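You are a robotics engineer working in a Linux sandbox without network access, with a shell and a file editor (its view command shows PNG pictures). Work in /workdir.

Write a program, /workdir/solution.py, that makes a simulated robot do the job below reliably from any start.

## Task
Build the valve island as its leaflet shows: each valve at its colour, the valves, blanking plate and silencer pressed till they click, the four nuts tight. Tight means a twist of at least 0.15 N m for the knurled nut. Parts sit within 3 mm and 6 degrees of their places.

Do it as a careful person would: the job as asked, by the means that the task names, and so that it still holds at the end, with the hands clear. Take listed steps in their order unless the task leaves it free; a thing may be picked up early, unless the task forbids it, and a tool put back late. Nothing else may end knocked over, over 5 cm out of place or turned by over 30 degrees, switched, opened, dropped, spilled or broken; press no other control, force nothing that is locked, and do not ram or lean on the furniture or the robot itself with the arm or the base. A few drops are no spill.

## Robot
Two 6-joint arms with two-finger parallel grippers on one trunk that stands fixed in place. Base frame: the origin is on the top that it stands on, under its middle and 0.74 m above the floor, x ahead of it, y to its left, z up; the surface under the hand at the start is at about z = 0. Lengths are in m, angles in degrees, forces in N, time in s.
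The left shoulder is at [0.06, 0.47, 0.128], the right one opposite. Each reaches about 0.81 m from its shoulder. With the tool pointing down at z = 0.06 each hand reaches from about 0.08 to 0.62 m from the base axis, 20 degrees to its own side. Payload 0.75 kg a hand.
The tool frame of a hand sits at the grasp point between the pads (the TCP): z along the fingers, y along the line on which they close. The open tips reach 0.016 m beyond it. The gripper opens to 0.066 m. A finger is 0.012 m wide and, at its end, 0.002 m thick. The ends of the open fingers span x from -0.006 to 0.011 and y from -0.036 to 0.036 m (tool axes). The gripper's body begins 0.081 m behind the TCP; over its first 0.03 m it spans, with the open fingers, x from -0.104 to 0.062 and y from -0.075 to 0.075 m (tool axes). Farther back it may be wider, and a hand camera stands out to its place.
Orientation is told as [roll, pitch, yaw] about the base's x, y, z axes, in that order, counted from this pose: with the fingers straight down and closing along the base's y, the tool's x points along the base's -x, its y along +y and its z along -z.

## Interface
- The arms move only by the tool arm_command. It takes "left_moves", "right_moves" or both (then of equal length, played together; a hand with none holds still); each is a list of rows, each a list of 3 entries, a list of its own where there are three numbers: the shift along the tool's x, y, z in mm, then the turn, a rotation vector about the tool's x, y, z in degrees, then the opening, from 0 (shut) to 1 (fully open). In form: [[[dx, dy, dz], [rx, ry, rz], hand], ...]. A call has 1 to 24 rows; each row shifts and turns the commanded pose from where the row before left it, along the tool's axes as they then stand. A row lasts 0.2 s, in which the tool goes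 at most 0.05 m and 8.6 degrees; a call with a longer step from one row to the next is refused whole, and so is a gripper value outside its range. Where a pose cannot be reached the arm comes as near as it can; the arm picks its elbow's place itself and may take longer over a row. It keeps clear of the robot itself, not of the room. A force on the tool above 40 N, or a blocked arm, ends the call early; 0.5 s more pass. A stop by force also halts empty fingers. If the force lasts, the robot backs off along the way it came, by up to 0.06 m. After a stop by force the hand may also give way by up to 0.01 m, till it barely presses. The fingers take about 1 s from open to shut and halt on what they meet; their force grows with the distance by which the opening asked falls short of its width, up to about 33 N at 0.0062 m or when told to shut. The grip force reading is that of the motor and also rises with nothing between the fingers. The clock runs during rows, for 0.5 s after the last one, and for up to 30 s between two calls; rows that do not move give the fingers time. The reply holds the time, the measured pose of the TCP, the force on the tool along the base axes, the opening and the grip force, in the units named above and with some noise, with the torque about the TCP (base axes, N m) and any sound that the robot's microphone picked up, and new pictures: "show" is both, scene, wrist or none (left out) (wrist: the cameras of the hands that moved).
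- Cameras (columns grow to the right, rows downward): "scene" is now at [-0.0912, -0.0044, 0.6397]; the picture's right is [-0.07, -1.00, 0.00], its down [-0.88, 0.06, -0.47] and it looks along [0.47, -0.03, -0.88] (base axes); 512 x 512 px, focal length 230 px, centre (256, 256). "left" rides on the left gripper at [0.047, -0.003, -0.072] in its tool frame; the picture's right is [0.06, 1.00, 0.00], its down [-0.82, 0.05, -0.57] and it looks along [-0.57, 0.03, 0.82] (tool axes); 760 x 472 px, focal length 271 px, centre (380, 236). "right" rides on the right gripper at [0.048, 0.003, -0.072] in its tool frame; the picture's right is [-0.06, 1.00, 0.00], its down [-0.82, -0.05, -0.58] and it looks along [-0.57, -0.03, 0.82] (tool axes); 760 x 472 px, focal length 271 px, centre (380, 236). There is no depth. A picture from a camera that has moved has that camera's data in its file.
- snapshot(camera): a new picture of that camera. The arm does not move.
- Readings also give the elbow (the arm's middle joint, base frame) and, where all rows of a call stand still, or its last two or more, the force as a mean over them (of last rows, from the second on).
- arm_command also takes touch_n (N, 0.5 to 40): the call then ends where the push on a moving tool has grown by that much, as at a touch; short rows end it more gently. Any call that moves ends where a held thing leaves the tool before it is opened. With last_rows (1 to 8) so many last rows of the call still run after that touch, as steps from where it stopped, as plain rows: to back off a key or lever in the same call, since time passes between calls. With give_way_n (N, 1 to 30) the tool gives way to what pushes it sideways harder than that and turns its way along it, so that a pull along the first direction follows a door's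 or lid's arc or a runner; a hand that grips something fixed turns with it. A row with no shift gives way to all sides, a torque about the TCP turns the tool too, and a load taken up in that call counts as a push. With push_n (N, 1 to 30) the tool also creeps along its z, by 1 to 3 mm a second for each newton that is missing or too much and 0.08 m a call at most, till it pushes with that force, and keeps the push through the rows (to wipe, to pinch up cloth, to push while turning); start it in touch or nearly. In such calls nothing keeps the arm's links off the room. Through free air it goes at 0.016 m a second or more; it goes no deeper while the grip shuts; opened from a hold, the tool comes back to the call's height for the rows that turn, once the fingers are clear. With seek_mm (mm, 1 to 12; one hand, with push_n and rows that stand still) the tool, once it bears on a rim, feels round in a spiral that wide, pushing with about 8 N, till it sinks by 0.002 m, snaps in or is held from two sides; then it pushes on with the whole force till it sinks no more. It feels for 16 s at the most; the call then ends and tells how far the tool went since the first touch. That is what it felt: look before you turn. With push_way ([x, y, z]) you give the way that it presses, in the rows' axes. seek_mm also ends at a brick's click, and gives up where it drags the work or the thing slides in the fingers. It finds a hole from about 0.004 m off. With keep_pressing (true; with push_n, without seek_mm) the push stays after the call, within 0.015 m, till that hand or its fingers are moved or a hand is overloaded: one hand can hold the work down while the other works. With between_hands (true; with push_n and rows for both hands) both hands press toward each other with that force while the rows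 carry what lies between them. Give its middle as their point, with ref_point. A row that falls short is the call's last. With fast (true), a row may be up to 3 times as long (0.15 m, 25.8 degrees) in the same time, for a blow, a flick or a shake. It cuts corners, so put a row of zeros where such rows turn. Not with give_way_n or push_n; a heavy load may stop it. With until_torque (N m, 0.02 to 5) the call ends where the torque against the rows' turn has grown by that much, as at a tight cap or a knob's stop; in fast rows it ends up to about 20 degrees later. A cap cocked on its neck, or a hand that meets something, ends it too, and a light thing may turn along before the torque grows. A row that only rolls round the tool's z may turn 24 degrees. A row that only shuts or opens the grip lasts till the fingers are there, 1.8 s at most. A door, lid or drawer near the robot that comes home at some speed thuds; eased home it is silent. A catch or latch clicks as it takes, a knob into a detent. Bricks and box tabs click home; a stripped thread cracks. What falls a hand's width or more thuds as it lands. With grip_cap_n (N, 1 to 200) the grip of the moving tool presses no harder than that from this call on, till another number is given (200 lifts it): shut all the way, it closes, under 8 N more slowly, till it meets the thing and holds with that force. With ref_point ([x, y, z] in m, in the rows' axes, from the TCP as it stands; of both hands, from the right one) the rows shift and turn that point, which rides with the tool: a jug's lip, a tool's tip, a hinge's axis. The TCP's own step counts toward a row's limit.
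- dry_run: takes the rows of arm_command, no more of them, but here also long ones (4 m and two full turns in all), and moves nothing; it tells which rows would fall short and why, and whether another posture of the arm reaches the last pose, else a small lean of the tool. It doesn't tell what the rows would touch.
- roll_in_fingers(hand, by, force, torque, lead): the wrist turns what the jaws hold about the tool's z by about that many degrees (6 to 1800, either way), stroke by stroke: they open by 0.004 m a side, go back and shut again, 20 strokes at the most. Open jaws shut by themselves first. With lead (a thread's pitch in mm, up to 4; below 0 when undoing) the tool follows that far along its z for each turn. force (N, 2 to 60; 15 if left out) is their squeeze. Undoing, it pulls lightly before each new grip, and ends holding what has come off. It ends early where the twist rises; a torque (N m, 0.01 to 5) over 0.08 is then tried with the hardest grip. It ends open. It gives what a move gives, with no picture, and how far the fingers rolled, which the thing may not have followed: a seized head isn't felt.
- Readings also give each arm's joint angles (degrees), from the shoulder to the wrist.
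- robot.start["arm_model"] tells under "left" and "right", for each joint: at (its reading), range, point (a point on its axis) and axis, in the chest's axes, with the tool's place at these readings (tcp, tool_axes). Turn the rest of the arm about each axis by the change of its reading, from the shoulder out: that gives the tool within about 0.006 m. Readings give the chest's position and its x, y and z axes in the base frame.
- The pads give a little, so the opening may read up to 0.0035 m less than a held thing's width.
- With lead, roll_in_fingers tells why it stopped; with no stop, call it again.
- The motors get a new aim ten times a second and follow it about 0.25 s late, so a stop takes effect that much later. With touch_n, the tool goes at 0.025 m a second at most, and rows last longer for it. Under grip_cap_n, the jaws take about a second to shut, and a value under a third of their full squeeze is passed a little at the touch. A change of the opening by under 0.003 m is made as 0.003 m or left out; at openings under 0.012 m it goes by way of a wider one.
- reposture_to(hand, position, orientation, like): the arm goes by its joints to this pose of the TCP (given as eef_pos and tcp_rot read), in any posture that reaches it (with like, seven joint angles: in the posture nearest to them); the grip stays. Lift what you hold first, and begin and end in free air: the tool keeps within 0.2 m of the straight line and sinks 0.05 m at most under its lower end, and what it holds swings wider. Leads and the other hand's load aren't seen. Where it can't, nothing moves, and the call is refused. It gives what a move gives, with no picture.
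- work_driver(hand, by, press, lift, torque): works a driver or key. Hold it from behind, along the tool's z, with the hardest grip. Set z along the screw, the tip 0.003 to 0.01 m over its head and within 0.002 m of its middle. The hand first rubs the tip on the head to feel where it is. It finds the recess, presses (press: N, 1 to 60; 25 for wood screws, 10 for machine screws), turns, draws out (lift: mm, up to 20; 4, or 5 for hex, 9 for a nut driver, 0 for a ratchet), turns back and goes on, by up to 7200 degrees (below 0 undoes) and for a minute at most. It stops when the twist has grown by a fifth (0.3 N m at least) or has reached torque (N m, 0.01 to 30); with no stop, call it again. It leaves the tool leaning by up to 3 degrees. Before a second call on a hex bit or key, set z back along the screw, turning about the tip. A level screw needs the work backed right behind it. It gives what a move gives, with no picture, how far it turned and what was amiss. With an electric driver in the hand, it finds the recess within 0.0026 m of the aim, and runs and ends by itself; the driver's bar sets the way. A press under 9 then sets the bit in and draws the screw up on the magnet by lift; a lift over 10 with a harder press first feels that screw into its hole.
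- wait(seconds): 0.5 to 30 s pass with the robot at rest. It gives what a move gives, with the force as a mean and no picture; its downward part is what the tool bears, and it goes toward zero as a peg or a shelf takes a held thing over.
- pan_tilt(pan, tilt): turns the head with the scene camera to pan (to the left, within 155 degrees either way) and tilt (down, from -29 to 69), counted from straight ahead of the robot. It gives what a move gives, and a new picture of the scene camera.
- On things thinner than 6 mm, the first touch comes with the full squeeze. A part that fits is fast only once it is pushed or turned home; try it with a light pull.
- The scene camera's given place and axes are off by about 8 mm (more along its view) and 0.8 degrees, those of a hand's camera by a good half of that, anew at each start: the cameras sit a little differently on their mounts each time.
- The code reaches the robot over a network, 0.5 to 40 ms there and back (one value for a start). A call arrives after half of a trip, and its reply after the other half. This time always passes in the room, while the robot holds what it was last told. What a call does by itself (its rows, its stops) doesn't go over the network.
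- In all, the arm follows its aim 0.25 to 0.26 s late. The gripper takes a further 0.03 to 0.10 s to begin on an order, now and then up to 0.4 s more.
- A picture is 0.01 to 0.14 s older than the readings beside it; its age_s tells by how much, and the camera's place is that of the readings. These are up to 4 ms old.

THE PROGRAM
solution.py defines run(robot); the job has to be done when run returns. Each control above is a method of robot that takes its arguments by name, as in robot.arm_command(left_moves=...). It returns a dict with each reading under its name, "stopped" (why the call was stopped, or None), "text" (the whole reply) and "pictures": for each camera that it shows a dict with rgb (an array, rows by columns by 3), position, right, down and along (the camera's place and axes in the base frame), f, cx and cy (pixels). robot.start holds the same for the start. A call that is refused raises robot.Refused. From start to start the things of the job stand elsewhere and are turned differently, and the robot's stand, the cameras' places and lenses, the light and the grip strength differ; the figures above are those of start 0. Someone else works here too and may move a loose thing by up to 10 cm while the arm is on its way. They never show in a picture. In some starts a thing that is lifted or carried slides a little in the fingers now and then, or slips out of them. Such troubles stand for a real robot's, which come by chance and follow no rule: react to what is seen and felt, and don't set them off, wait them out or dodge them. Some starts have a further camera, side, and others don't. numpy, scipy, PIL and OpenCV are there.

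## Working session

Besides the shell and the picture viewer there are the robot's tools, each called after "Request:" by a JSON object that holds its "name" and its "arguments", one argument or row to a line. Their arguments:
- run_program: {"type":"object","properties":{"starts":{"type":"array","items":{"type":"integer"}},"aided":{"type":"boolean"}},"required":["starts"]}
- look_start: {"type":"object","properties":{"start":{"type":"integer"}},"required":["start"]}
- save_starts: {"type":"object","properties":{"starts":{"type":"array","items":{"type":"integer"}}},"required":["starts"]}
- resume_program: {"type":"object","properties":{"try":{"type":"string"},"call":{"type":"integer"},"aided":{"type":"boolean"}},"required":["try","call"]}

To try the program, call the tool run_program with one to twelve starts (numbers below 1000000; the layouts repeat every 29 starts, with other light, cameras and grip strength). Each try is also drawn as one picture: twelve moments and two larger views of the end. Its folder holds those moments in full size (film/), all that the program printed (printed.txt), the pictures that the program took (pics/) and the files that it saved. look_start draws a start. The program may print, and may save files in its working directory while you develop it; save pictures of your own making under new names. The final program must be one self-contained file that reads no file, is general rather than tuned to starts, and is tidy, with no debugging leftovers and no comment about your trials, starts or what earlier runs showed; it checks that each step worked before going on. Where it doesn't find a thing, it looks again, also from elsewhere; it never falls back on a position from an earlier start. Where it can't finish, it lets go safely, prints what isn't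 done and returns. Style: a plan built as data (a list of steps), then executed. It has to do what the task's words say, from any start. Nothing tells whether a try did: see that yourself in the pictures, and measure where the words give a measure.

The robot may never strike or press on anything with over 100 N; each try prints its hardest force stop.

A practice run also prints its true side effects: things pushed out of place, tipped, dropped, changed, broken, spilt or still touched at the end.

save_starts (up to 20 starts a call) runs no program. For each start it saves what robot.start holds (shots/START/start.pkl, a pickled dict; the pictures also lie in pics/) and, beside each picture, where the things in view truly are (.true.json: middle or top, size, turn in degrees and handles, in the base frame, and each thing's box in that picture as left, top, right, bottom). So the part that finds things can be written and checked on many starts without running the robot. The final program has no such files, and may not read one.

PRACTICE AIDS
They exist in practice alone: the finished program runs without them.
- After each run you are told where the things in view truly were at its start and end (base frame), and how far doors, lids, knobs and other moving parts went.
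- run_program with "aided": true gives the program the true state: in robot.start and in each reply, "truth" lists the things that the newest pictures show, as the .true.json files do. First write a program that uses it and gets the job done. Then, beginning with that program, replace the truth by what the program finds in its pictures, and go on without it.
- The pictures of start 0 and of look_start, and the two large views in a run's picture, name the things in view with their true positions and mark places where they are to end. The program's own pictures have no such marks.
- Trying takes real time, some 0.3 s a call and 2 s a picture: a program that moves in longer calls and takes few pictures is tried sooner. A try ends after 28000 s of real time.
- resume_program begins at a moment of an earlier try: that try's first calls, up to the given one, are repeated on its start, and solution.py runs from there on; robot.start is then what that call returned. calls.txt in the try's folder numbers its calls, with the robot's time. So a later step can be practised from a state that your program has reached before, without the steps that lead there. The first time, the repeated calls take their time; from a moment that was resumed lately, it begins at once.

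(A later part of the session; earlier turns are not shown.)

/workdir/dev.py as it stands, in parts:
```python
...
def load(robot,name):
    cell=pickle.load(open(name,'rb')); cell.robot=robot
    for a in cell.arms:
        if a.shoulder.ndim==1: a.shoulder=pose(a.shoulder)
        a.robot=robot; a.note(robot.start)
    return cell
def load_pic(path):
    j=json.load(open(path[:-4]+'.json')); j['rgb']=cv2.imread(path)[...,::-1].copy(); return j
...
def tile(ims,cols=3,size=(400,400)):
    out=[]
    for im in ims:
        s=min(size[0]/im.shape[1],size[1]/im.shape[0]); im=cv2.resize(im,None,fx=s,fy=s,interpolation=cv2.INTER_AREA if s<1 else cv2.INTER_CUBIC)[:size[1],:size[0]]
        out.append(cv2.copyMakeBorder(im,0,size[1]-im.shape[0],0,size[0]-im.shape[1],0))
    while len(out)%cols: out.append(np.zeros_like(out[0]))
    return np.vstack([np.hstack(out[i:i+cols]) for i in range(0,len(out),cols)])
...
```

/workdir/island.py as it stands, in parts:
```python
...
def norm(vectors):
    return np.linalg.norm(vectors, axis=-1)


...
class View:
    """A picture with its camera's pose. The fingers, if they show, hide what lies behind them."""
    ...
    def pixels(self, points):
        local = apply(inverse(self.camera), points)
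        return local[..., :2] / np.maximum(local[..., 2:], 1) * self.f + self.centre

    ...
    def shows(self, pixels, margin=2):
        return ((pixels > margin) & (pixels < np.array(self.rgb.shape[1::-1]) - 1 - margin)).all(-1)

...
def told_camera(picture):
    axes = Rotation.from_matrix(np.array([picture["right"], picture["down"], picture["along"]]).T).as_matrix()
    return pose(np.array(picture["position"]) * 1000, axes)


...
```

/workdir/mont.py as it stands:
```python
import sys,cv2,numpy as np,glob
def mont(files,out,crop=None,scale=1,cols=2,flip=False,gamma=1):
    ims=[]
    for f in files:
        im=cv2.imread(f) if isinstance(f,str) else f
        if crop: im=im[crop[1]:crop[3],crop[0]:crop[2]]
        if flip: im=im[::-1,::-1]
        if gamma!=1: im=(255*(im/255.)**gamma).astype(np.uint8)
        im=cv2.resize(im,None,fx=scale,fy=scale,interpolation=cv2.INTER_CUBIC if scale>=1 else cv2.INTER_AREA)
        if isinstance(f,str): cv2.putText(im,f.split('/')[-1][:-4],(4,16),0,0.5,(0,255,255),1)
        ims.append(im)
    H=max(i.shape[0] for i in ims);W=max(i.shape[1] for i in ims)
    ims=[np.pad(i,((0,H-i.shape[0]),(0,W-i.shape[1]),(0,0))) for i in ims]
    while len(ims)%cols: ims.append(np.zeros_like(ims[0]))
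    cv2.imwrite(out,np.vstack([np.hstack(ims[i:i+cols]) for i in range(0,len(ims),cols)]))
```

```bash
cd /workdir && cat src/d_arm.py
```

```text
# ---------------------------------------------------------------- one arm

FULL_GAP = 66.0
NEAR_ENOUGH = np.radians([0.03, 0.1, 0.07, 0.1, 0.1, 0.15])  # a joint isn't moved for less
RUN_UP = np.radians([0.15, 0.3, 0.3, 0.3, 0.3, 0.3])  # after so much, a joint's friction has settled
STIFFNESS = np.array([75, 240, 260, 60, 110, 15])  # in N m per radian


class Trouble(Exception):
    """A step went otherwise than meant; it is looked at again and repeated."""


def lag(joints, way):
    """How far weight and friction keep each joint from its aim after a move that way (1, -1, or 0 for midway)."""
    out = norm(chain(pose(), joints)[2][:2]) / 100 - 4
    middle, play = np.array([[0, -0.87 - 0.29 * out, -0.43, 0, 0, 0], [0.09, 0.64 + 0.15 * out, 0.36, 0.15, 0.14, 0.1]])
    return np.radians(middle + way * play)


class Arm:
    """Speaks in true poses: the readings are corrected by the joints' offsets and the camera's true mount."""

    def __init__(self, robot, side):
        self.robot, self.side = robot, side
        self.shoulder, self.offsets, self.opening = SHOULDER[side], np.zeros(6), FULL_GAP
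        self.clicks, self.failures, self.trim = 0, [], np.zeros(6)
        self.note(robot.start)
        self.aim = self.read
        self.told_mount = inverse(self.tool) @ told_camera(robot.start["pictures"][side])
        self.mount = self.told_mount
        self.relax()

    def note(self, reply):
        def reading(name):
            return np.array(reply[f"{self.side}_{name}"], float)

        axes = Rotation.from_euler("xyz", reading("tcp_rot"), degrees=True).as_matrix() @ FINGERS_DOWN
        coarse = np.radians(np.delete(reading("joint angles"), 2)) * JOINT_SIGNS[self.side]
        fine = backward(SHOULDER[self.side], pose(reading("eef_pos") * 1000, axes))
        self.read = fine if np.abs(fine - coarse).max() < 0.1 else coarse
        self.gap, self.twist = float(reading("finger_gap")) * 1000, -reading("moment") @ axes[:, 2]
        self.clicks += "snap" in reply["text"]
        self.force = reading("ft_force")  # dev
        hear(reply, self)
        return reply

    @property
    def joints(self):
        return self.read + self.offsets

    @property
    def tool(self):
        return forward(self.shoulder, self.joints)

    def reach(self, tool):
        """The true joint angles for a pose of the tool, or None if the arm can't take it."""
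        joints = backward(self.shoulder, tool)
        return joints if slack(joints) > 0 else None

    def raised(self, joints, height):
        """These joint angles with the tool higher: straight up if it can be, else by the shoulder alone."""
        tool = forward(self.shoulder, joints)
        lifted = self.reach(pose(Z * height) @ tool)
        tipped = joints - np.eye(6)[1] * height / max(norm((tool - self.shoulder)[:3, 3]), 250)
        return tipped if lifted is None or np.abs(lifted - joints).max() > 1 else lifted

    def backed_off(self, tool, ways):
        """The first pose, so far back along the fingers and so far up, that is in reach; else the last one."""
        poses = [pose(Z * rise) @ tool @ pose(-Z * back) for back, rise in ways]
        return next((each for each in poses if self.reach(each) is not None), poses[-1])

    def command(self, aim):
        """Aims the motors at these readings, which lie close to the present ones."""
        tool = forward(SHOULDER[self.side], aim)
        turns = Rotation.from_matrix(tool[:3, :3] @ FINGERS_DOWN).as_euler("xyz", degrees=True)
        like = np.insert(np.degrees(aim) * JOINT_SIGNS[self.side], 2, 0)
        try:
            self.note(self.robot.reposture_to(hand=self.side, position=(tool[:3, 3] / 1000).tolist(),
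                                              orientation=turns.tolist(), like=like.tolist()))
        except self.robot.Refused:
            log("refused")
            self.send([self.row(each) for each in steps(self.aim, aim, 10)][:24])
        self.aim = aim

    def relax(self):
        """Stays where it is and stops pressing."""
        self.way = np.zeros(6)
        self.command(self.read + lag(self.read, 0))

    def send(self, rows, **options):
        return self.note(self.robot.arm_command(**{f"{self.side}_moves": rows}, **options))

    def row(self, aim):
        """The row that takes the commanded pose on to these joint readings."""
        step = as_six(inverse(forward(self.shoulder, self.aim)) @ forward(self.shoulder, aim))
        self.aim = aim
        return [step[:3].tolist(), np.degrees(step[3:]).tolist(), self.opening / FULL_GAP]

    def drive(self, aims, stride, pause=1):
        """Takes the motors' aim through these readings, a stride a row; tells why it was stopped, if it was."""
        rows = [self.row(each) for aim in aims for each in steps(self.aim, aim, stride)]
        rows += [self.row(self.aim)] * pause
        for first in range(0, len(rows), 24):
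            stopped = self.send(rows[first:first + 24])["stopped"]
            if stopped:
                self.aim = self.read
                self.relax()
                return stopped
        return None

    def aims_along(self, path):
        """The aims that take the joints through these true angles."""
        for last, joints in zip([self.joints, *path], path):
            moves = np.abs(joints - last) > NEAR_ENOUGH
            self.way = np.where(moves, np.sign(joints - last), self.way)
            yield np.where(moves, joints, last) - self.offsets + lag(joints, self.way)

    def follow(self, path, stride=30.0):
        """Goes through true joint angles."""
        self.trim = np.zeros(6)
        stopped = self.drive(self.aims_along(path), stride)
        if stopped:
            raise Trouble(f"the {self.side} arm was {stopped}")
        self.check_arrival(forward(self.shoulder, path[-1]), 15)

    def check_arrival(self, goal, within):
        if norm((self.tool - goal)[:3, 3]) > within:
            log("      short", (self.tool - goal)[:3, 3], goal[:3, 3])
            self.failures.append(goal)
            self.aim = self.read + lag(self.read, self.way)
            raise Trouble(f"the {self.side} arm didn't get where it was sent")

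    def joints_for(self, tool):
        joints = backward(self.shoulder, tool)
        if slack(joints) < -0.9:
            self.failures.append(tool)
            raise Trouble(f"the {self.side} arm is at the end of its reach")
        return joints

    def glide(self, goal):
        """Goes straight to a pose of the tool."""
        start = self.tool
        six = as_six(inverse(start) @ goal)
        count = max(1, math.ceil(norm(six[:3]) / 15), math.ceil(norm(six[3:]) / 0.1))
        path = [self.reach(start @ as_pose(six * index / count)) for index in range(1, count)]
        self.follow([joints for joints in path if joints is not None] + [self.joints_for(goal)], stride=12)

    def rise(self, height):
        """Goes up by that much, or as far as it gets."""
        self.drive(self.aims_along([self.raised(self.joints, height * share) for share in (0.25, 0.5, 0.75, 1)]), 12)

    def downward(self, tool):
        """The way that each joint turns as the tool goes down from this pose."""
        return np.where(backward(self.shoulder, pose(-Z * 5) @ tool) > backward(self.shoulder, tool), 1, -1)

    def alight(self, goal, within=0.4):
        """Comes down exactly to a pose of the tool. With the same run-up each time, friction is the same each time."""
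        joints, self.way = self.joints_for(goal), self.downward(goal)
        above = joints - self.way * np.maximum(self.way * (joints - self.raised(joints, 10)), RUN_UP)
        for count in range(7):
            self.command(above - self.offsets + lag(joints, -self.way) + self.trim)
            self.command(joints - self.offsets + lag(joints, self.way) + self.trim)
            log("      miss", (self.tool - goal)[:3, 3], np.degrees(self.joints - joints))
            self.trim = np.clip(self.trim + max(0.7 / (1 + count), 0.25) * (joints - self.joints), -0.012, 0.012)
            if norm((self.tool - goal)[:3, 3] * [1, 1, 0.4]) < within + 0.12 * count:
                break
        self.check_arrival(goal, 4)

    def lower(self, most):
        """Goes straight down by that much, or till the tool bears on something with a few newtons."""
        start, way = self.tool, self.downward(self.tool)
        lead = self.aim - self.joints + lag(self.joints, way) - lag(self.joints, self.way)
        for depth in np.linspace(0, most, math.ceil(most / 7) + 1)[1:]:
            joints = self.reach(pose(-Z * depth) @ start)
            if joints is None or self.drive([joints + lead], 3, pause=0) or (self.tool - start)[2, 3] + depth > 5:
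                break
            log("      sank", round(depth, 1), (self.tool - start)[:3, 3])
        log("      lowered", (self.tool - start)[:3, 3])
        self.relax()

    def press(self, force):
        """Presses straight down with that force for a moment, by aiming the soft joints beyond where they stand."""
        sinking = [self.tool[2, 3] - forward(self.shoulder, self.joints + each)[2, 3] for each in 1e-3 * np.eye(6)]
        torques = force * np.array(sinking)
        self.drive([self.read + torques / STIFFNESS + lag(self.read, np.sign(torques))], 14, pause=3)
        log("      pressed", force, self.force, self.clicks, self.tool[:3, 3])
        self.relax()

    def grip(self, opening):
        self.opening = min(opening, FULL_GAP)
        self.send([self.row(self.aim)] * 3)

    @property
    def wrist(self):
        return math.degrees(self.joints[5])

    def roll(self, degrees, pause=0, **options):
        """Turns the last joint alone, then stands still for some rows; tells why it was stopped, if it was."""
        count = max(1, math.ceil(abs(degrees) / 23))
        self.aim = self.aim + np.eye(6)[5] * math.radians(degrees)
        turning = [[0, 0, 0], [0, 0, degrees / count], self.opening / FULL_GAP]
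        stopped = self.send([turning] * count + [self.row(self.aim)] * pause, **options)["stopped"]
        if stopped:
            self.aim = self.read
            self.relax()
        return stopped

    def photograph(self):
        return self.robot.snapshot(camera=self.side)["pictures"][self.side]

    def view(self):
        return View(self.photograph(), self.tool @ self.mount, Body(fingers_shape(self.gap), self.tool))


def steps(start, end, stride):
    """Joint angles from after the start to the end, at most a stride and 6 degrees of the tool apart."""
    tools = [forward(pose(), start + (end - start) * share) for share in np.linspace(0, 1, 9)]
    moves = np.array([as_six(inverse(a) @ b) for a, b in zip(tools, tools[1:])])
    count = max(1, math.ceil(8 * max(norm(moves[:, :3]).max() / stride, norm(moves[:, 3:]).max() / math.radians(6))))
    return [start + (end - start) * (index + 1) / count for index in range(count)]


Sighting = namedtuple("Sighting", "arm read seen sharpness")


def calibrate(arms, sightings, manifold):
    """Sets the arms' offsets, mounts and shoulders so that all sightings of the manifold agree on where it stands.

    Gives that pose, and how badly each sighting misses it, in units of its own uncertainty.
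    """
    top = pose(Z * TOP)
    carry = np.eye(6)
    carry[:3, 3:] = TOP * np.cross(Z, np.eye(3))
    floor = np.diag(np.r_[0.2, 0.2, 0.3, np.radians([1.0, 0.25, 0.1])] ** 2)
    scatters = [carry @ np.linalg.inv(s.sharpness + 1e-4 * np.eye(6)) @ carry.T + floor for s in sightings]
    weights = [np.linalg.cholesky(np.linalg.inv(scatter)).T for scatter in scatters]
    spread = np.r_[np.radians([1.5, 0.12, 0.4, 4, 1.5, 2.5]), 3, 3, 4, np.radians([0.5] * 3), 1.5, 3, 0.3, 0.007, 0.007]

    def adopt(values):
        for arm, own in zip(arms, values[3:].reshape(-1, len(spread)) * spread):
            arm.offsets, arm.mount = own[:6], arm.told_mount @ as_pose(own[6:12])
            arm.shoulder = SHOULDER[arm.side] @ as_pose(np.r_[own[12:], 0])
        return manifold @ as_pose([values[0], values[1], 0, 0, 0, values[2] / 100])

    def misses(values):
        where = adopt(values) @ top
        cameras = [forward(s.arm.shoulder, s.read + s.arm.offsets) @ s.arm.mount for s in sightings]
        return np.concatenate([w @ as_six(inverse(camera @ s.seen @ top) @ where)
                               for w, camera, s in zip(weights, cameras, sightings)] + [values[3:], values[:3] / 50])

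    result = least_squares(misses, np.zeros(3 + len(spread) * len(arms)), loss="soft_l1", f_scale=2, max_nfev=30)
    return adopt(result.x), norm(result.fun[:6 * len(sightings)].reshape(-1, 6))
```

View /workdir/runs/063_start122/film.png

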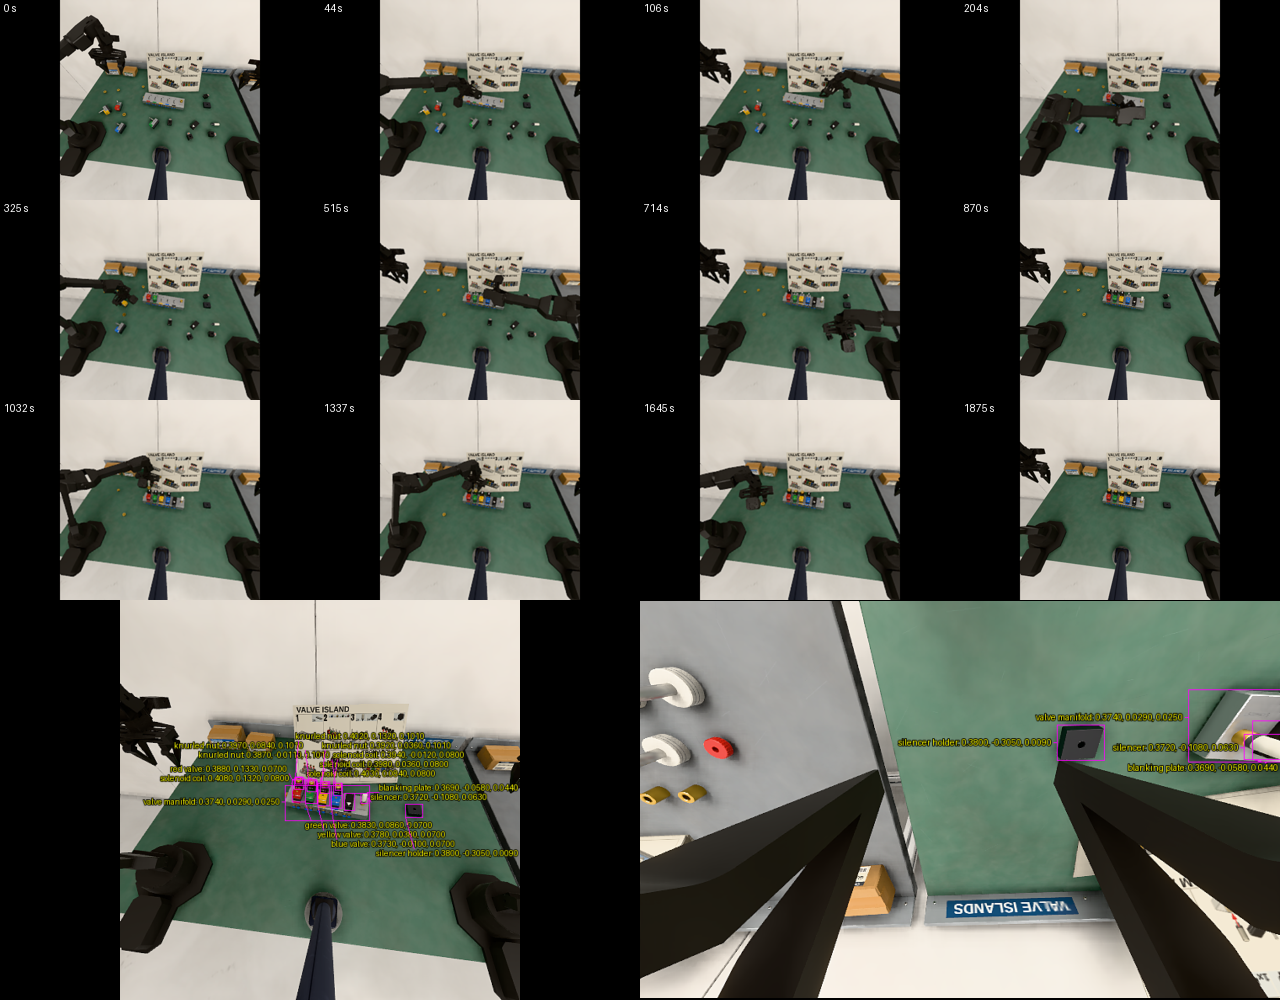

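```bash
cd /workdir && grep -n "left the tool\|stopped" runs/063_start122/calls.txt | head; sed -n 1,5p runs/063_start122/calls.txt; ls runs/063_start122/pics | head -8;  ls runs/063_start122/pics | tail -8; cat runs/063_start122/pics/*100_*.json | head -30
```

```text
1 0.8 s reposture_to
2 1.5 s reposture_to
3 3.8 s arm_command
4 5.5 s arm_command
5 5.6 s snapshot
000_left.json
000_left.png
000_right.json
000_right.png
000_scene.json
000_scene.png
006_scene.json
006_scene.png
966_left.json
966_left.png
968_left.json
968_left.png
991_left.json
991_left.png
998_left.json
998_left.png
{"position": [0.4079, -0.004, 0.1937], "right": [-0.9624, -0.268, 0.0437], "down": [-0.1994, 0.8069, 0.5561], "along": [-0.1842, 0.5264, -0.83], "f": 270.8, "cx": 380.0, "cy": 236.0, "age_s": 0.035}
```

```bash
cd /workdir && python - <<'E'
import glob,json,os
fs=sorted(glob.glob('runs/063_start122/pics/*.json'),key=lambda p:int(os.path.basename(p).split('_')[0]))
calls={int(l.split()[0]):l.split()[1] for l in open('runs/063_start122/calls.txt')}
for f in fs:
    n=int(os.path.basename(f).split('_')[0])
    if 330<n<720:
        j=json.load(open(f)); print(os.path.basename(f)[:-5],calls.get(n),j['position'])
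E
```

```text
331_right 529.6 [0.2264, -0.2888, 0.091]
336_right 544.5 [0.2924, -0.2322, 0.1134]
344_right 550.3 [0.2882, -0.149, 0.1636]
346_right 555.9 [0.2882, -0.1692, 0.1272]
353_right 561.1 [0.2881, -0.1811, 0.1058]
358_right 567.5 [0.3014, -0.0255, 0.1139]
360_right 569.6 [0.3007, -0.025, 0.1002]
375_right 597.8 [0.2099, -0.1956, 0.1723]
378_right 604.1 [0.2153, -0.2011, 0.1304]
385_right 616.8 [0.2203, -0.2045, 0.1068]
388_right 620.4 [0.3847, -0.0522, 0.1747]
390_right 622.9 [0.3845, -0.0524, 0.1612]
407_right 661.1 [0.3172, -0.0415, 0.189]
421_left 676.1 [0.1887, 0.0035, 0.2002]
423_left 677.6 [0.2554, -0.0299, 0.1616]
425_left 679.9 [0.2547, -0.0297, 0.1193]
430_left 685.5 [0.2563, -0.0293, 0.0967]
444_scene 720.5 [-0.0803, 0.0085, 0.6514]
447_left 722.9 [0.2136, 0.0155, 0.2017]
449_left 725.1 [0.2063, 0.0284, 0.165]
451_left 727.0 [0.2062, 0.0275, 0.1231]
456_left 733.8 [0.2061, 0.0272, 0.0994]
459_left 738.4 [0.3556, 0.1393, 0.2274]
461_left 745.5 [0.3559, 0.1388, 0.2148]
479_left 771.2 [0.3581, 0.1371, 0.2256]
482_right 773.5 [0.1185, -0.1616, 0.2068]
487_right 779.1 [0.1652, -0.1357, 0.1692]
489_right 781.4 [0.1642, -0.1337, 0.1283]
496_right 796.0 [0.1629, -0.1346, 0.1037]
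499_right 804.4 [0.2, -0.1154, 0.1246]
511_left 816.8 [0.2123, -0.1139, 0.1618]
513_left 823.6 [0.2129, -0.1148, 0.1145]
518_left 827.5 [0.2125, -0.1123, 0.0934]
521_left 830.2 [0.4457, 0.0872, 0.2187]
523_left 832.5 [0.4449, 0.0869, 0.2093]
541_left 855.1 [0.4452, 0.0872, 0.22]
546_right 859.8 [0.4234, -0.3228, 0.1994]
548_right 862.4 [0.1353, -0.3269, 0.2014]
550_right 869.7 [0.1517, -0.2549, 0.168]
552_right 870.4 [0.1522, -0.2741, 0.1314]
559_right 894.8 [0.1523, -0.2867, 0.1119]
562_right 897.5 [0.3801, 0.0432, 0.2441]
564_right 899.1 [0.3816, 0.0434, 0.231]
580_right 917.8 [0.3515, 0.0445, 0.2374]
582_right 920.2 [0.4587, -0.3035, 0.1757]
584_right 922.5 [0.4635, -0.3126, 0.1349]
589_right 935.5 [0.4662, -0.3187, 0.1135]
601_scene 961.1 [-0.0803, 0.0085, 0.6514]
603_right 962.6 [0.4406, -0.2657, 0.1974]
606_right 966.6 [0.4584, -0.3048, 0.1772]
608_right 968.1 [0.4635, -0.3129, 0.1351]
615_right 980.4 [0.4648, -0.3195, 0.1116]
618_right 991.9 [0.4013, -0.0054, 0.2414]
620_right 996.8 [0.4033, -0.006, 0.2261]
638_right 1028.9 [0.386, -0.0089, 0.2405]
642_left 1032.0 [0.3808, 0.5123, 0.2024]
644_left 1033.9 [0.413, 0.4296, 0.2009]
646_left 1035.8 [0.2082, 0.3258, 0.1989]
648_left 1039.7 [0.428, 0.5666, 0.1551]
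650_left 1046.5 [0.4293, 0.5672, 0.114]
655_left 1055.6 [0.4289, 0.5675, 0.0892]
667_scene 1065.3 [-0.0803, 0.0085, 0.6514]
669_left 1067.6 [0.4239, 0.4773, 0.2026]
671_left 1072.1 [0.4319, 0.3779, 0.2035]
673_left 1075.2 [0.1996, 0.2691, 0.2028]
676_left 1079.8 [0.4287, 0.5664, 0.1547]
678_left 1081.3 [0.4291, 0.5666, 0.1141]
683_left 1089.6 [0.429, 0.5672, 0.0901]
686_left 1094.6 [0.4463, 0.1343, 0.2173]
688_left 1096.6 [0.4503, 0.1351, 0.2048]
705_left 1122.9 [0.413, 0.0936, 0.2427]
712_left 1132.2 [0.4241, 0.0948, 0.1973]
```

```bash
cd /workdir && cat > pp.py <<'E'
import sys,glob,cv2,numpy as np
from dev import tile
run=sys.argv[1]; ims=[]
for a in sys.argv[2:]:
    f=glob.glob(f'runs/{run}/pics/{int(a):03d}_*.png')[0]; im=cv2.imread(f)
    im=(255*(im/255.)**.7).astype(np.uint8)
    if 'scene' not in f: im=im[:400,160:600]
    im=cv2.resize(im,None,fx=2,fy=2,interpolation=cv2.INTER_CUBIC); cv2.putText(im,a,(5,30),0,1,(0,255,255),2); ims.append(im)
n=len(ims); cv2.imwrite('v/a.png',tile(ims,min(n,3),(620,560) if n>2 else (880,800)))
E
python pp.py 063_start122 423 447 449 451 456 479
```

```text
(no output)
```

View /workdir/v/a.png

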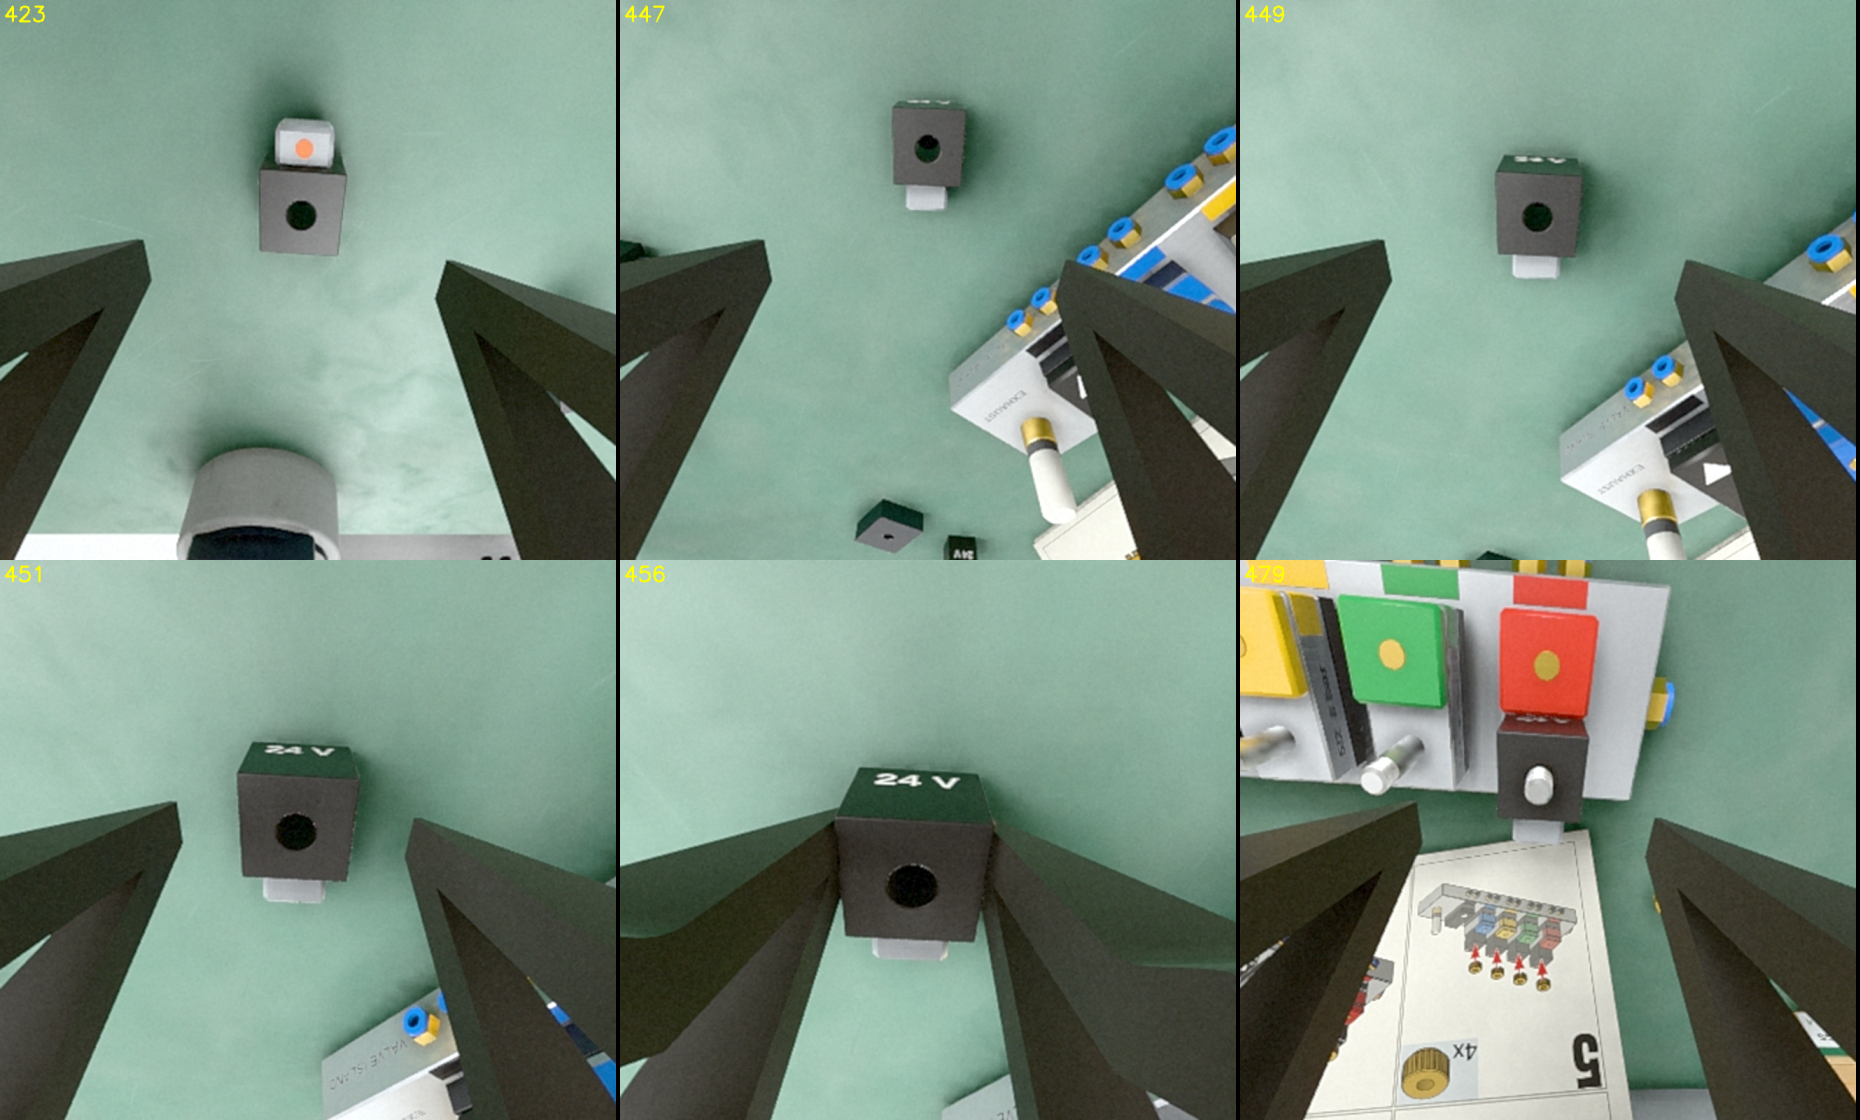

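```bash
cd /workdir && cat > lp.py <<'E'
import glob,json,os,sys
run=sys.argv[1]; a,b=int(sys.argv[2]),int(sys.argv[3])
fs=sorted(glob.glob(f'runs/{run}/pics/*.json'),key=lambda p:int(os.path.basename(p).split('_')[0]))
calls={int(l.split()[0]):l.split()[1] for l in open(f'runs/{run}/calls.txt')}
print('; '.join(f"{os.path.basename(f)[:-5]} {calls.get(int(os.path.basename(f).split('_')[0]))} {[round(v*1000) for v in json.load(open(f))['position']]}" for f in fs if a<=int(os.path.basename(f).split('_')[0])<=b))
E
python lp.py 063_start118 250 420; ls runs/063_start117/pics | grep scene.png | sort -n | tr '\n' ' '
```

```text
254_left 464.2 [322, 166, 202]; 257_left 468.2 [408, 137, 151]; 259_left 469.4 [398, 138, 110]; 266_left 482.0 [392, 140, 87]; 270_left 484.3 [234, -24, 151]; 272_left 485.9 [234, -24, 139]; 289_right 505.6 [447, -400, 201]; 293_right 510.3 [586, -478, 115]; 295_right 513.8 [569, -466, 79]; 300_right 525.5 [558, -461, 59]; 304_right 553.1 [294, 22, 181]; 306_right 555.3 [296, 22, 168]; 340_scene 630.8 [-82, -1, 649]; 341_scene 635.2 [-82, -1, 649]; 344_right 641.6 [516, -381, 206]; 346_right 645.0 [369, -383, 205]; 348_right 648.2 [514, -515, 205]; 350_right 650.3 [364, -531, 204]; 353_right 657.3 [512, -226, 206]; 355_right 659.4 [369, -234, 205]; 357_right 662.7 [259, -345, 203]; 359_right 664.8 [271, -533, 201]; 361_right 666.7 [206, -232, 205]; 363_right 667.6 [520, -89, 208]; 365_right 669.5 [360, -83, 205]; 367_right 671.7 [218, -91, 245]; 370_right 679.2 [62, -240, 202]; 373_left 709.8 [509, 75, 202]; 375_left 712.6 [346, 73, 200]; 378_right 716.3 [70, -91, 205]; 382_left 721.8 [208, 111, 200]; 384_left 724.0 [40, 72, 199]; 386_left 729.8 [504, 215, 202]; 388_left 736.1 [361, 226, 205]; 390_left 739.6 [203, 229, 203]; 392_left 742.9 [60, 242,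 202]; 394_left 745.6 [516, 366, 204]; 396_left 747.8 [364, 370, 203]; 398_left 753.1 [255, 344, 200]; 400_left 763.4 [512, 497, 202]; 403_left 767.8 [364, 496, 200]; 405_left 774.1 [269, 511, 197]; 414_scene 801.6 [-82, -1, 649]; 415_scene 808.6 [-82, -1, 649]; 417_right 812.2 [558, -351, 204]; 419_right 815.3 [409, -348, 203]
000_scene.png 006_scene.png 068_scene.png 1117_scene.png 1118_scene.png 1182_scene.png 1183_scene.png 1246_scene.png 1247_scene.png 1315_scene.png 1316_scene.png 1384_scene.png 1385_scene.png 1451_scene.png 1452_scene.png 1515_scene.png 1516_scene.png 1579_scene.png 1580_scene.png 
```

```bash
cd /workdir && python pp.py 063_start118 293 295 300 304 306 365; sed -n 300,345p runs/063_start118/calls.txt | tr '\n' ';'
```

```text
300 525.5 s arm_command;301 525.5 s snapshot;302 536.6 s snapshot;303 552.0 s arm_command;304 553.1 s arm_command;305 553.1 s snapshot;306 555.3 s arm_command;307 555.3 s snapshot;308 560.2 s arm_command;309 560.3 s snapshot;310 562.3 s arm_command;311 562.4 s snapshot;312 565.8 s arm_command;313 565.8 s snapshot;314 567.9 s arm_command;315 567.9 s snapshot;316 570.2 s arm_command;317 570.3 s snapshot;318 574.8 s arm_command;319 574.9 s snapshot;320 580.4 s arm_command;321 580.4 s snapshot;322 583.9 s arm_command;323 583.9 s snapshot;324 586.0 s arm_command;325 586.0 s snapshot;326 588.9 s arm_command;327 589.0 s snapshot;328 596.3 s arm_command;329 596.4 s snapshot;330 601.2 s arm_command;331 606.1 s arm_command;332 606.2 s snapshot;333 610.4 s arm_command;334 610.4 s snapshot;335 615.9 s arm_command;336 620.4 s arm_command;337 620.5 s snapshot;338 626.0 s arm_command;339 630.7 s arm_command;340 630.8 s snapshot;341 635.2 s arm_command;342 635.3 s snapshot;343 641.5 s arm_command;344 641.6 s snapshot;345 645.0 s arm_command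;
```

View /workdir/v/a.png

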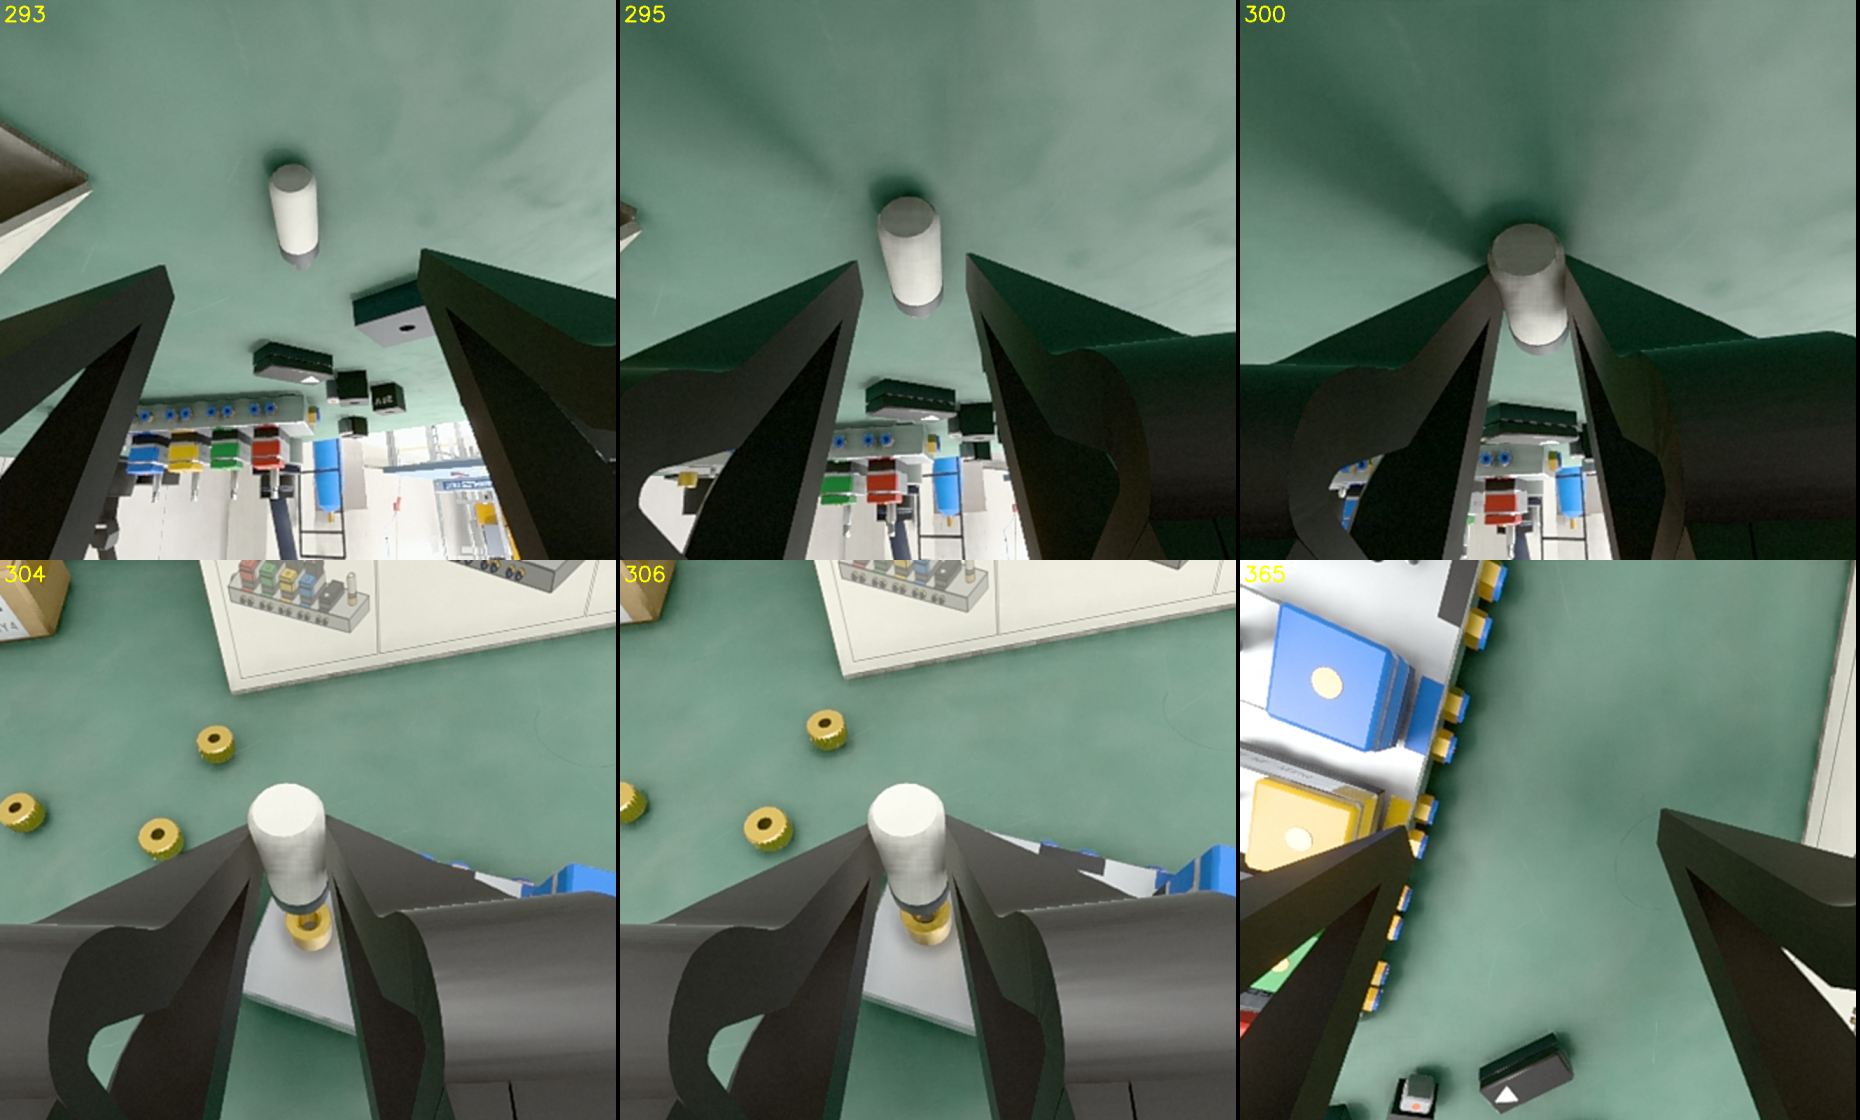

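```bash
cd /workdir && for k in silencer "blanking plate" "red valve" coil nut; do echo "== $k"; for f in runs/05[0-9]_*/out.txt runs/06*/out.txt; do grep -A1 "down $k" $f | grep "down $k" | sed 's/.*\[//; s/\]//' | awk '{printf "%s\n",$3}'; done | sort -n | awk '{a[NR]=$1} END{n=NR; printf "n=%d: ",n; for(i=1;i<=12;i++) printf "%s ",a[i]; printf "... med %s\n",a[int(n/2)]}'; done; python lp.py 063_start117 1085 1135
```

```text
== silencer
n=48: 0.59 0.7 0.82 0.84 0.99 1.16 1.18 1.24 1.27 1.29 1.3 1.33 ... med 1.67
== blanking plate
n=44: -0.93 -0.53 -0.46 -0.22 -0.21 -0.1 0.23 0.25 0.26 0.28 0.28 0.33 ... med 1.03
== red valve
n=45: -0.37 -0.15 -0.11 -0.05 -0.02 0.05 0.17 0.18 0.19 0.24 0.35 0.42 ... med 0.86
== coil
n=221: -1.52 -1.28 -1.28 -1.24 -1.22 -1.21 -1.12 -1.11 -1.1 -1.07 -1.06 -1.05 ... med -0.34
== nut
n=207: 5.2 6.14 6.16 6.27 6.34 6.57 6.61 6.69 6.72 6.76 6.77 6.79 ... med 7.81
1089_right 1695.2 [184, -279, 191]; 1092_right 1707.8 [184, -280, 250]; 1095_left 1712.9 [404, 398, 201]; 1098_left 1721.4 [458, 459, 156]; 1100_left 1724.3 [458, 458, 113]; 1105_left 1733.2 [457, 458, 90]; 1117_scene 1749.6 [-90, -7, 641]; 1118_scene 1750.5 [-90, -7, 641]; 1120_left 1754.6 [344, 392, 200]; 1122_left 1759.8 [492, 391, 197]; 1124_left 1761.9 [340, 520, 199]; 1126_left 1765.4 [489, 519, 198]; 1128_left 1767.5 [345, 244, 202]; 1130_left 1771.0 [488, 224, 202]; 1132_left 1773.1 [185, 372, 201]; 1134_left 1777.7 [212, 486, 200]
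```

```bash
cd /workdir && python - <<'E'
import cv2,numpy as np,glob
from dev import tile
ims=[]
for f in ['1117_scene']:
    im=cv2.imread(f'runs/063_start117/pics/{f}.png'); ims.append(cv2.resize(im,None,fx=2,fy=2,interpolation=cv2.INTER_CUBIC))
import json
from dev import *
best=[]
for f in glob.glob('runs/063_start117/pics/1[12]*_left.png'):
    p=load_pic(f); v=View(p,told_camera(p)); pt=np.array([638,373,12.]); px=v.pixels(pt)
    if v.shows(px,10) and (pt-v.eye)@v.camera[:3,2]>10: best.append((norm(pt-v.eye),f,px))
best.sort(key=lambda b:b[0]); print([(round(b[0]),b[1][-13:],b[2].round()) for b in best[:6]])
im=cv2.imread(best[0][1]); cv2.circle(im,tuple(best[0][2].astype(int)),30,(255,0,255),1); im=cv2.resize(im,None,fx=1.3,fy=1.3)
ims.append(im)
cv2.imwrite('v/a.png',tile(ims,2,(980,980)))
E
```

```text
[(212, '1251_left.png', array([555.,  23.])), (230, '1187_left.png', array([251., 193.])), (236, '1122_left.png', array([442., 242.])), (280, '1126_left.png', array([203., 244.])), (284, '1130_left.png', array([539., 262.])), (286, '1195_left.png', array([257., 281.]))]
```

View /workdir/v/a.png

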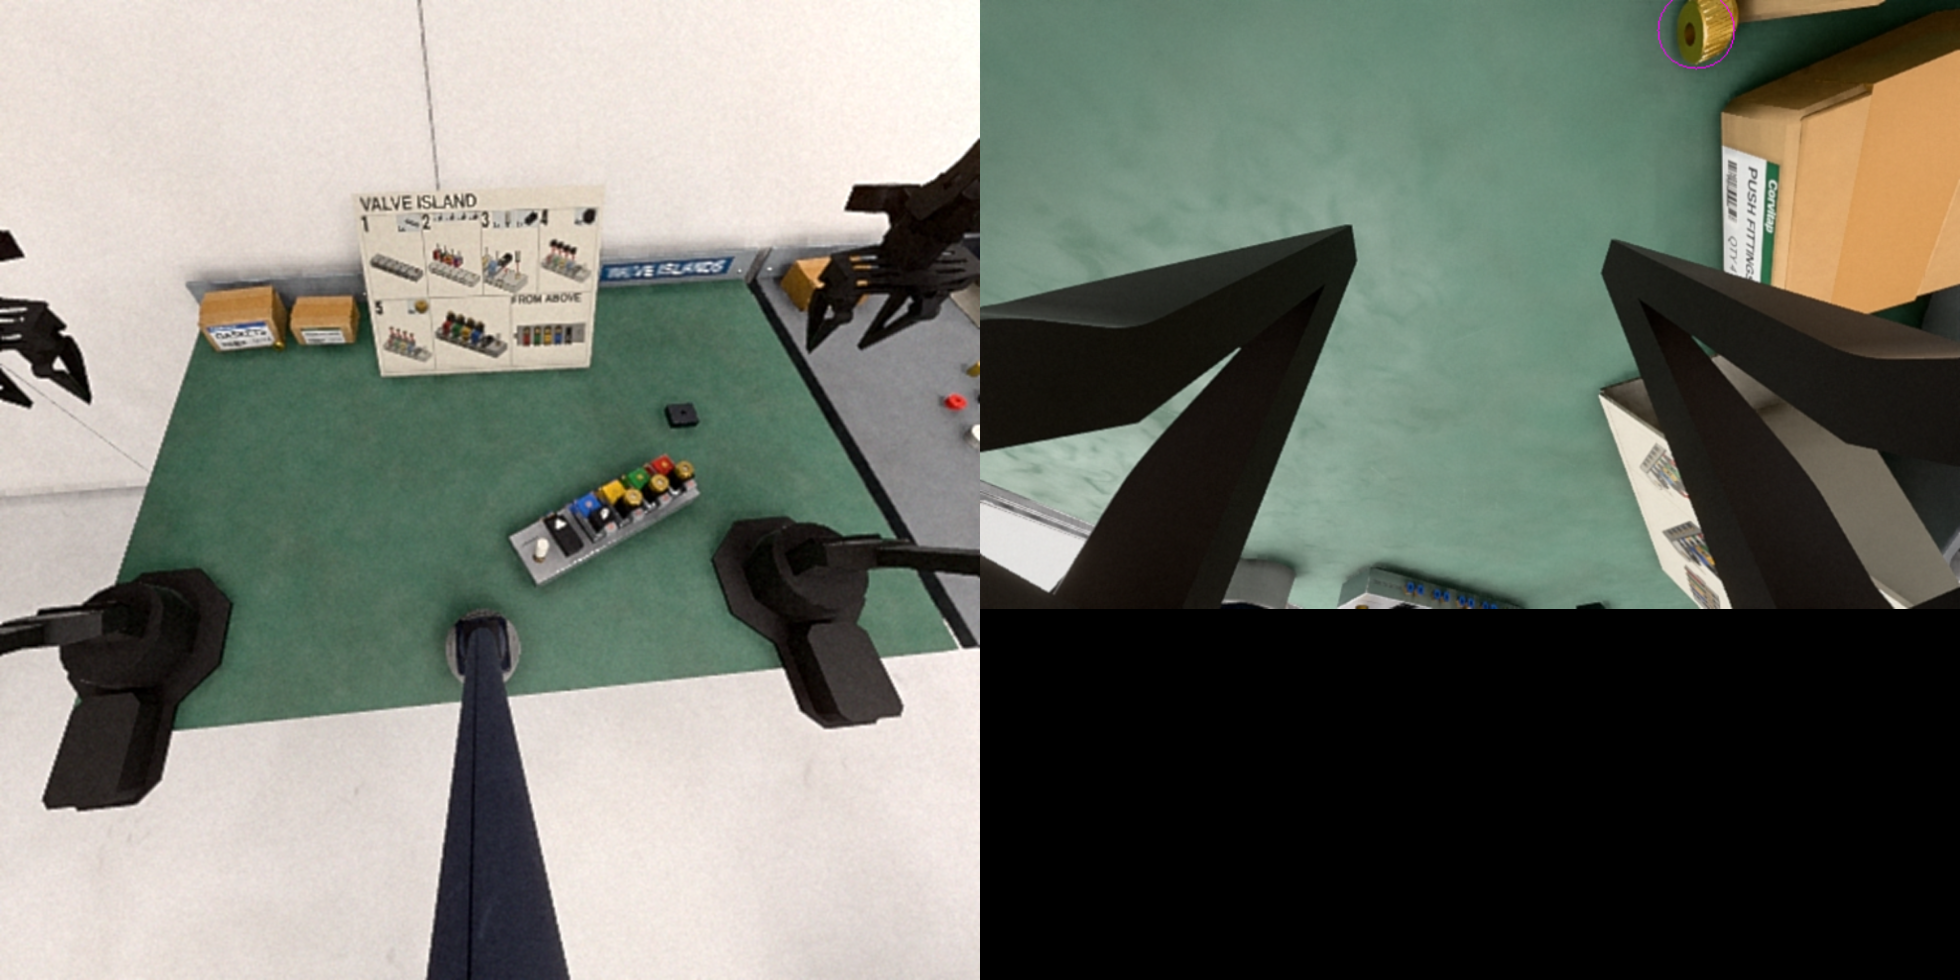

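```bash
cd /workdir && for k in silencer; do for f in runs/04*/out.txt runs/05[0-9]_*/out.txt runs/06*/out.txt; do grep "down $k" $f | sed 's/.*\[//; s/\]//' | awk '{printf "%s\n",$3}'; done | sort -n | tr '\n' ' '; done; echo; for k in "blanking plate" "valve" nut coil; do echo "== $k"; for f in runs/05[0-9]_*/out.txt runs/06*/out.txt; do grep "down .*$k" $f | sed 's/.*\[//; s/\]//' | awk '{printf "%.0f\n",$3}'; done | sort -n | uniq -c | awk '{printf "%s:%s ",$2,$1}'; echo; done; ls shots | head -40 | tr '\n' ' '; ls shots/0 shots/0/pics; python -c "
import json
for t in json.load(open('shots/0/pics/000_scene.true.json')): print(t)" | cut -c1-220
```

```text
0.59 0.7 0.82 0.84 0.99 1.03 1.16 1.18 1.21 1.24 1.27 1.29 1.29 1.3 1.33 1.34 1.35 1.36 1.4 1.42 1.47 1.49 1.51 1.55 1.6 1.6 1.63 1.66 1.66 1.67 1.67 1.71 1.79 1.79 1.8 1.81 1.81 1.82 1.82 1.83 1.84 1.84 1.86 1.88 1.92 1.92 1.99 1.99 2.02 2.04 2.08 2.12 2.14 2.22 2.29 2.34 2.61 2.63 13.29 13.54 13.56 13.63 
== blanking plate
-1:2 -0:4 0:8 1:16 2:6 3:5 4:3 
== valve
-1:5 -0:8 0:25 1:106 2:29 3:2 4:3 6:1 10:1 
== nut
5:1 6:4 7:59 8:92 9:18 10:10 11:7 12:2 13:3 14:6 15:4 16:1 
== coil
-2:1 -1:85 -0:55 0:20 1:10 2:3 3:7 4:1 6:1 7:2 8:1 10:1 14:1 15:2 22:3 28:1 34:2 35:20 36:2 39:3 
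0 1 10 11 12 13 14 15 16 17 18 19 2 20 21 22 23 24 25 26 27 28 3 4 5 6 7 8 9 shots/0:
pics
start.pkl

shots/0/pics:
000_left.json
000_left.png
000_left.true.json
000_right.json
000_right.png
000_right.true.json
000_scene.json
000_scene.png
000_scene.true.json
time_s
things
```

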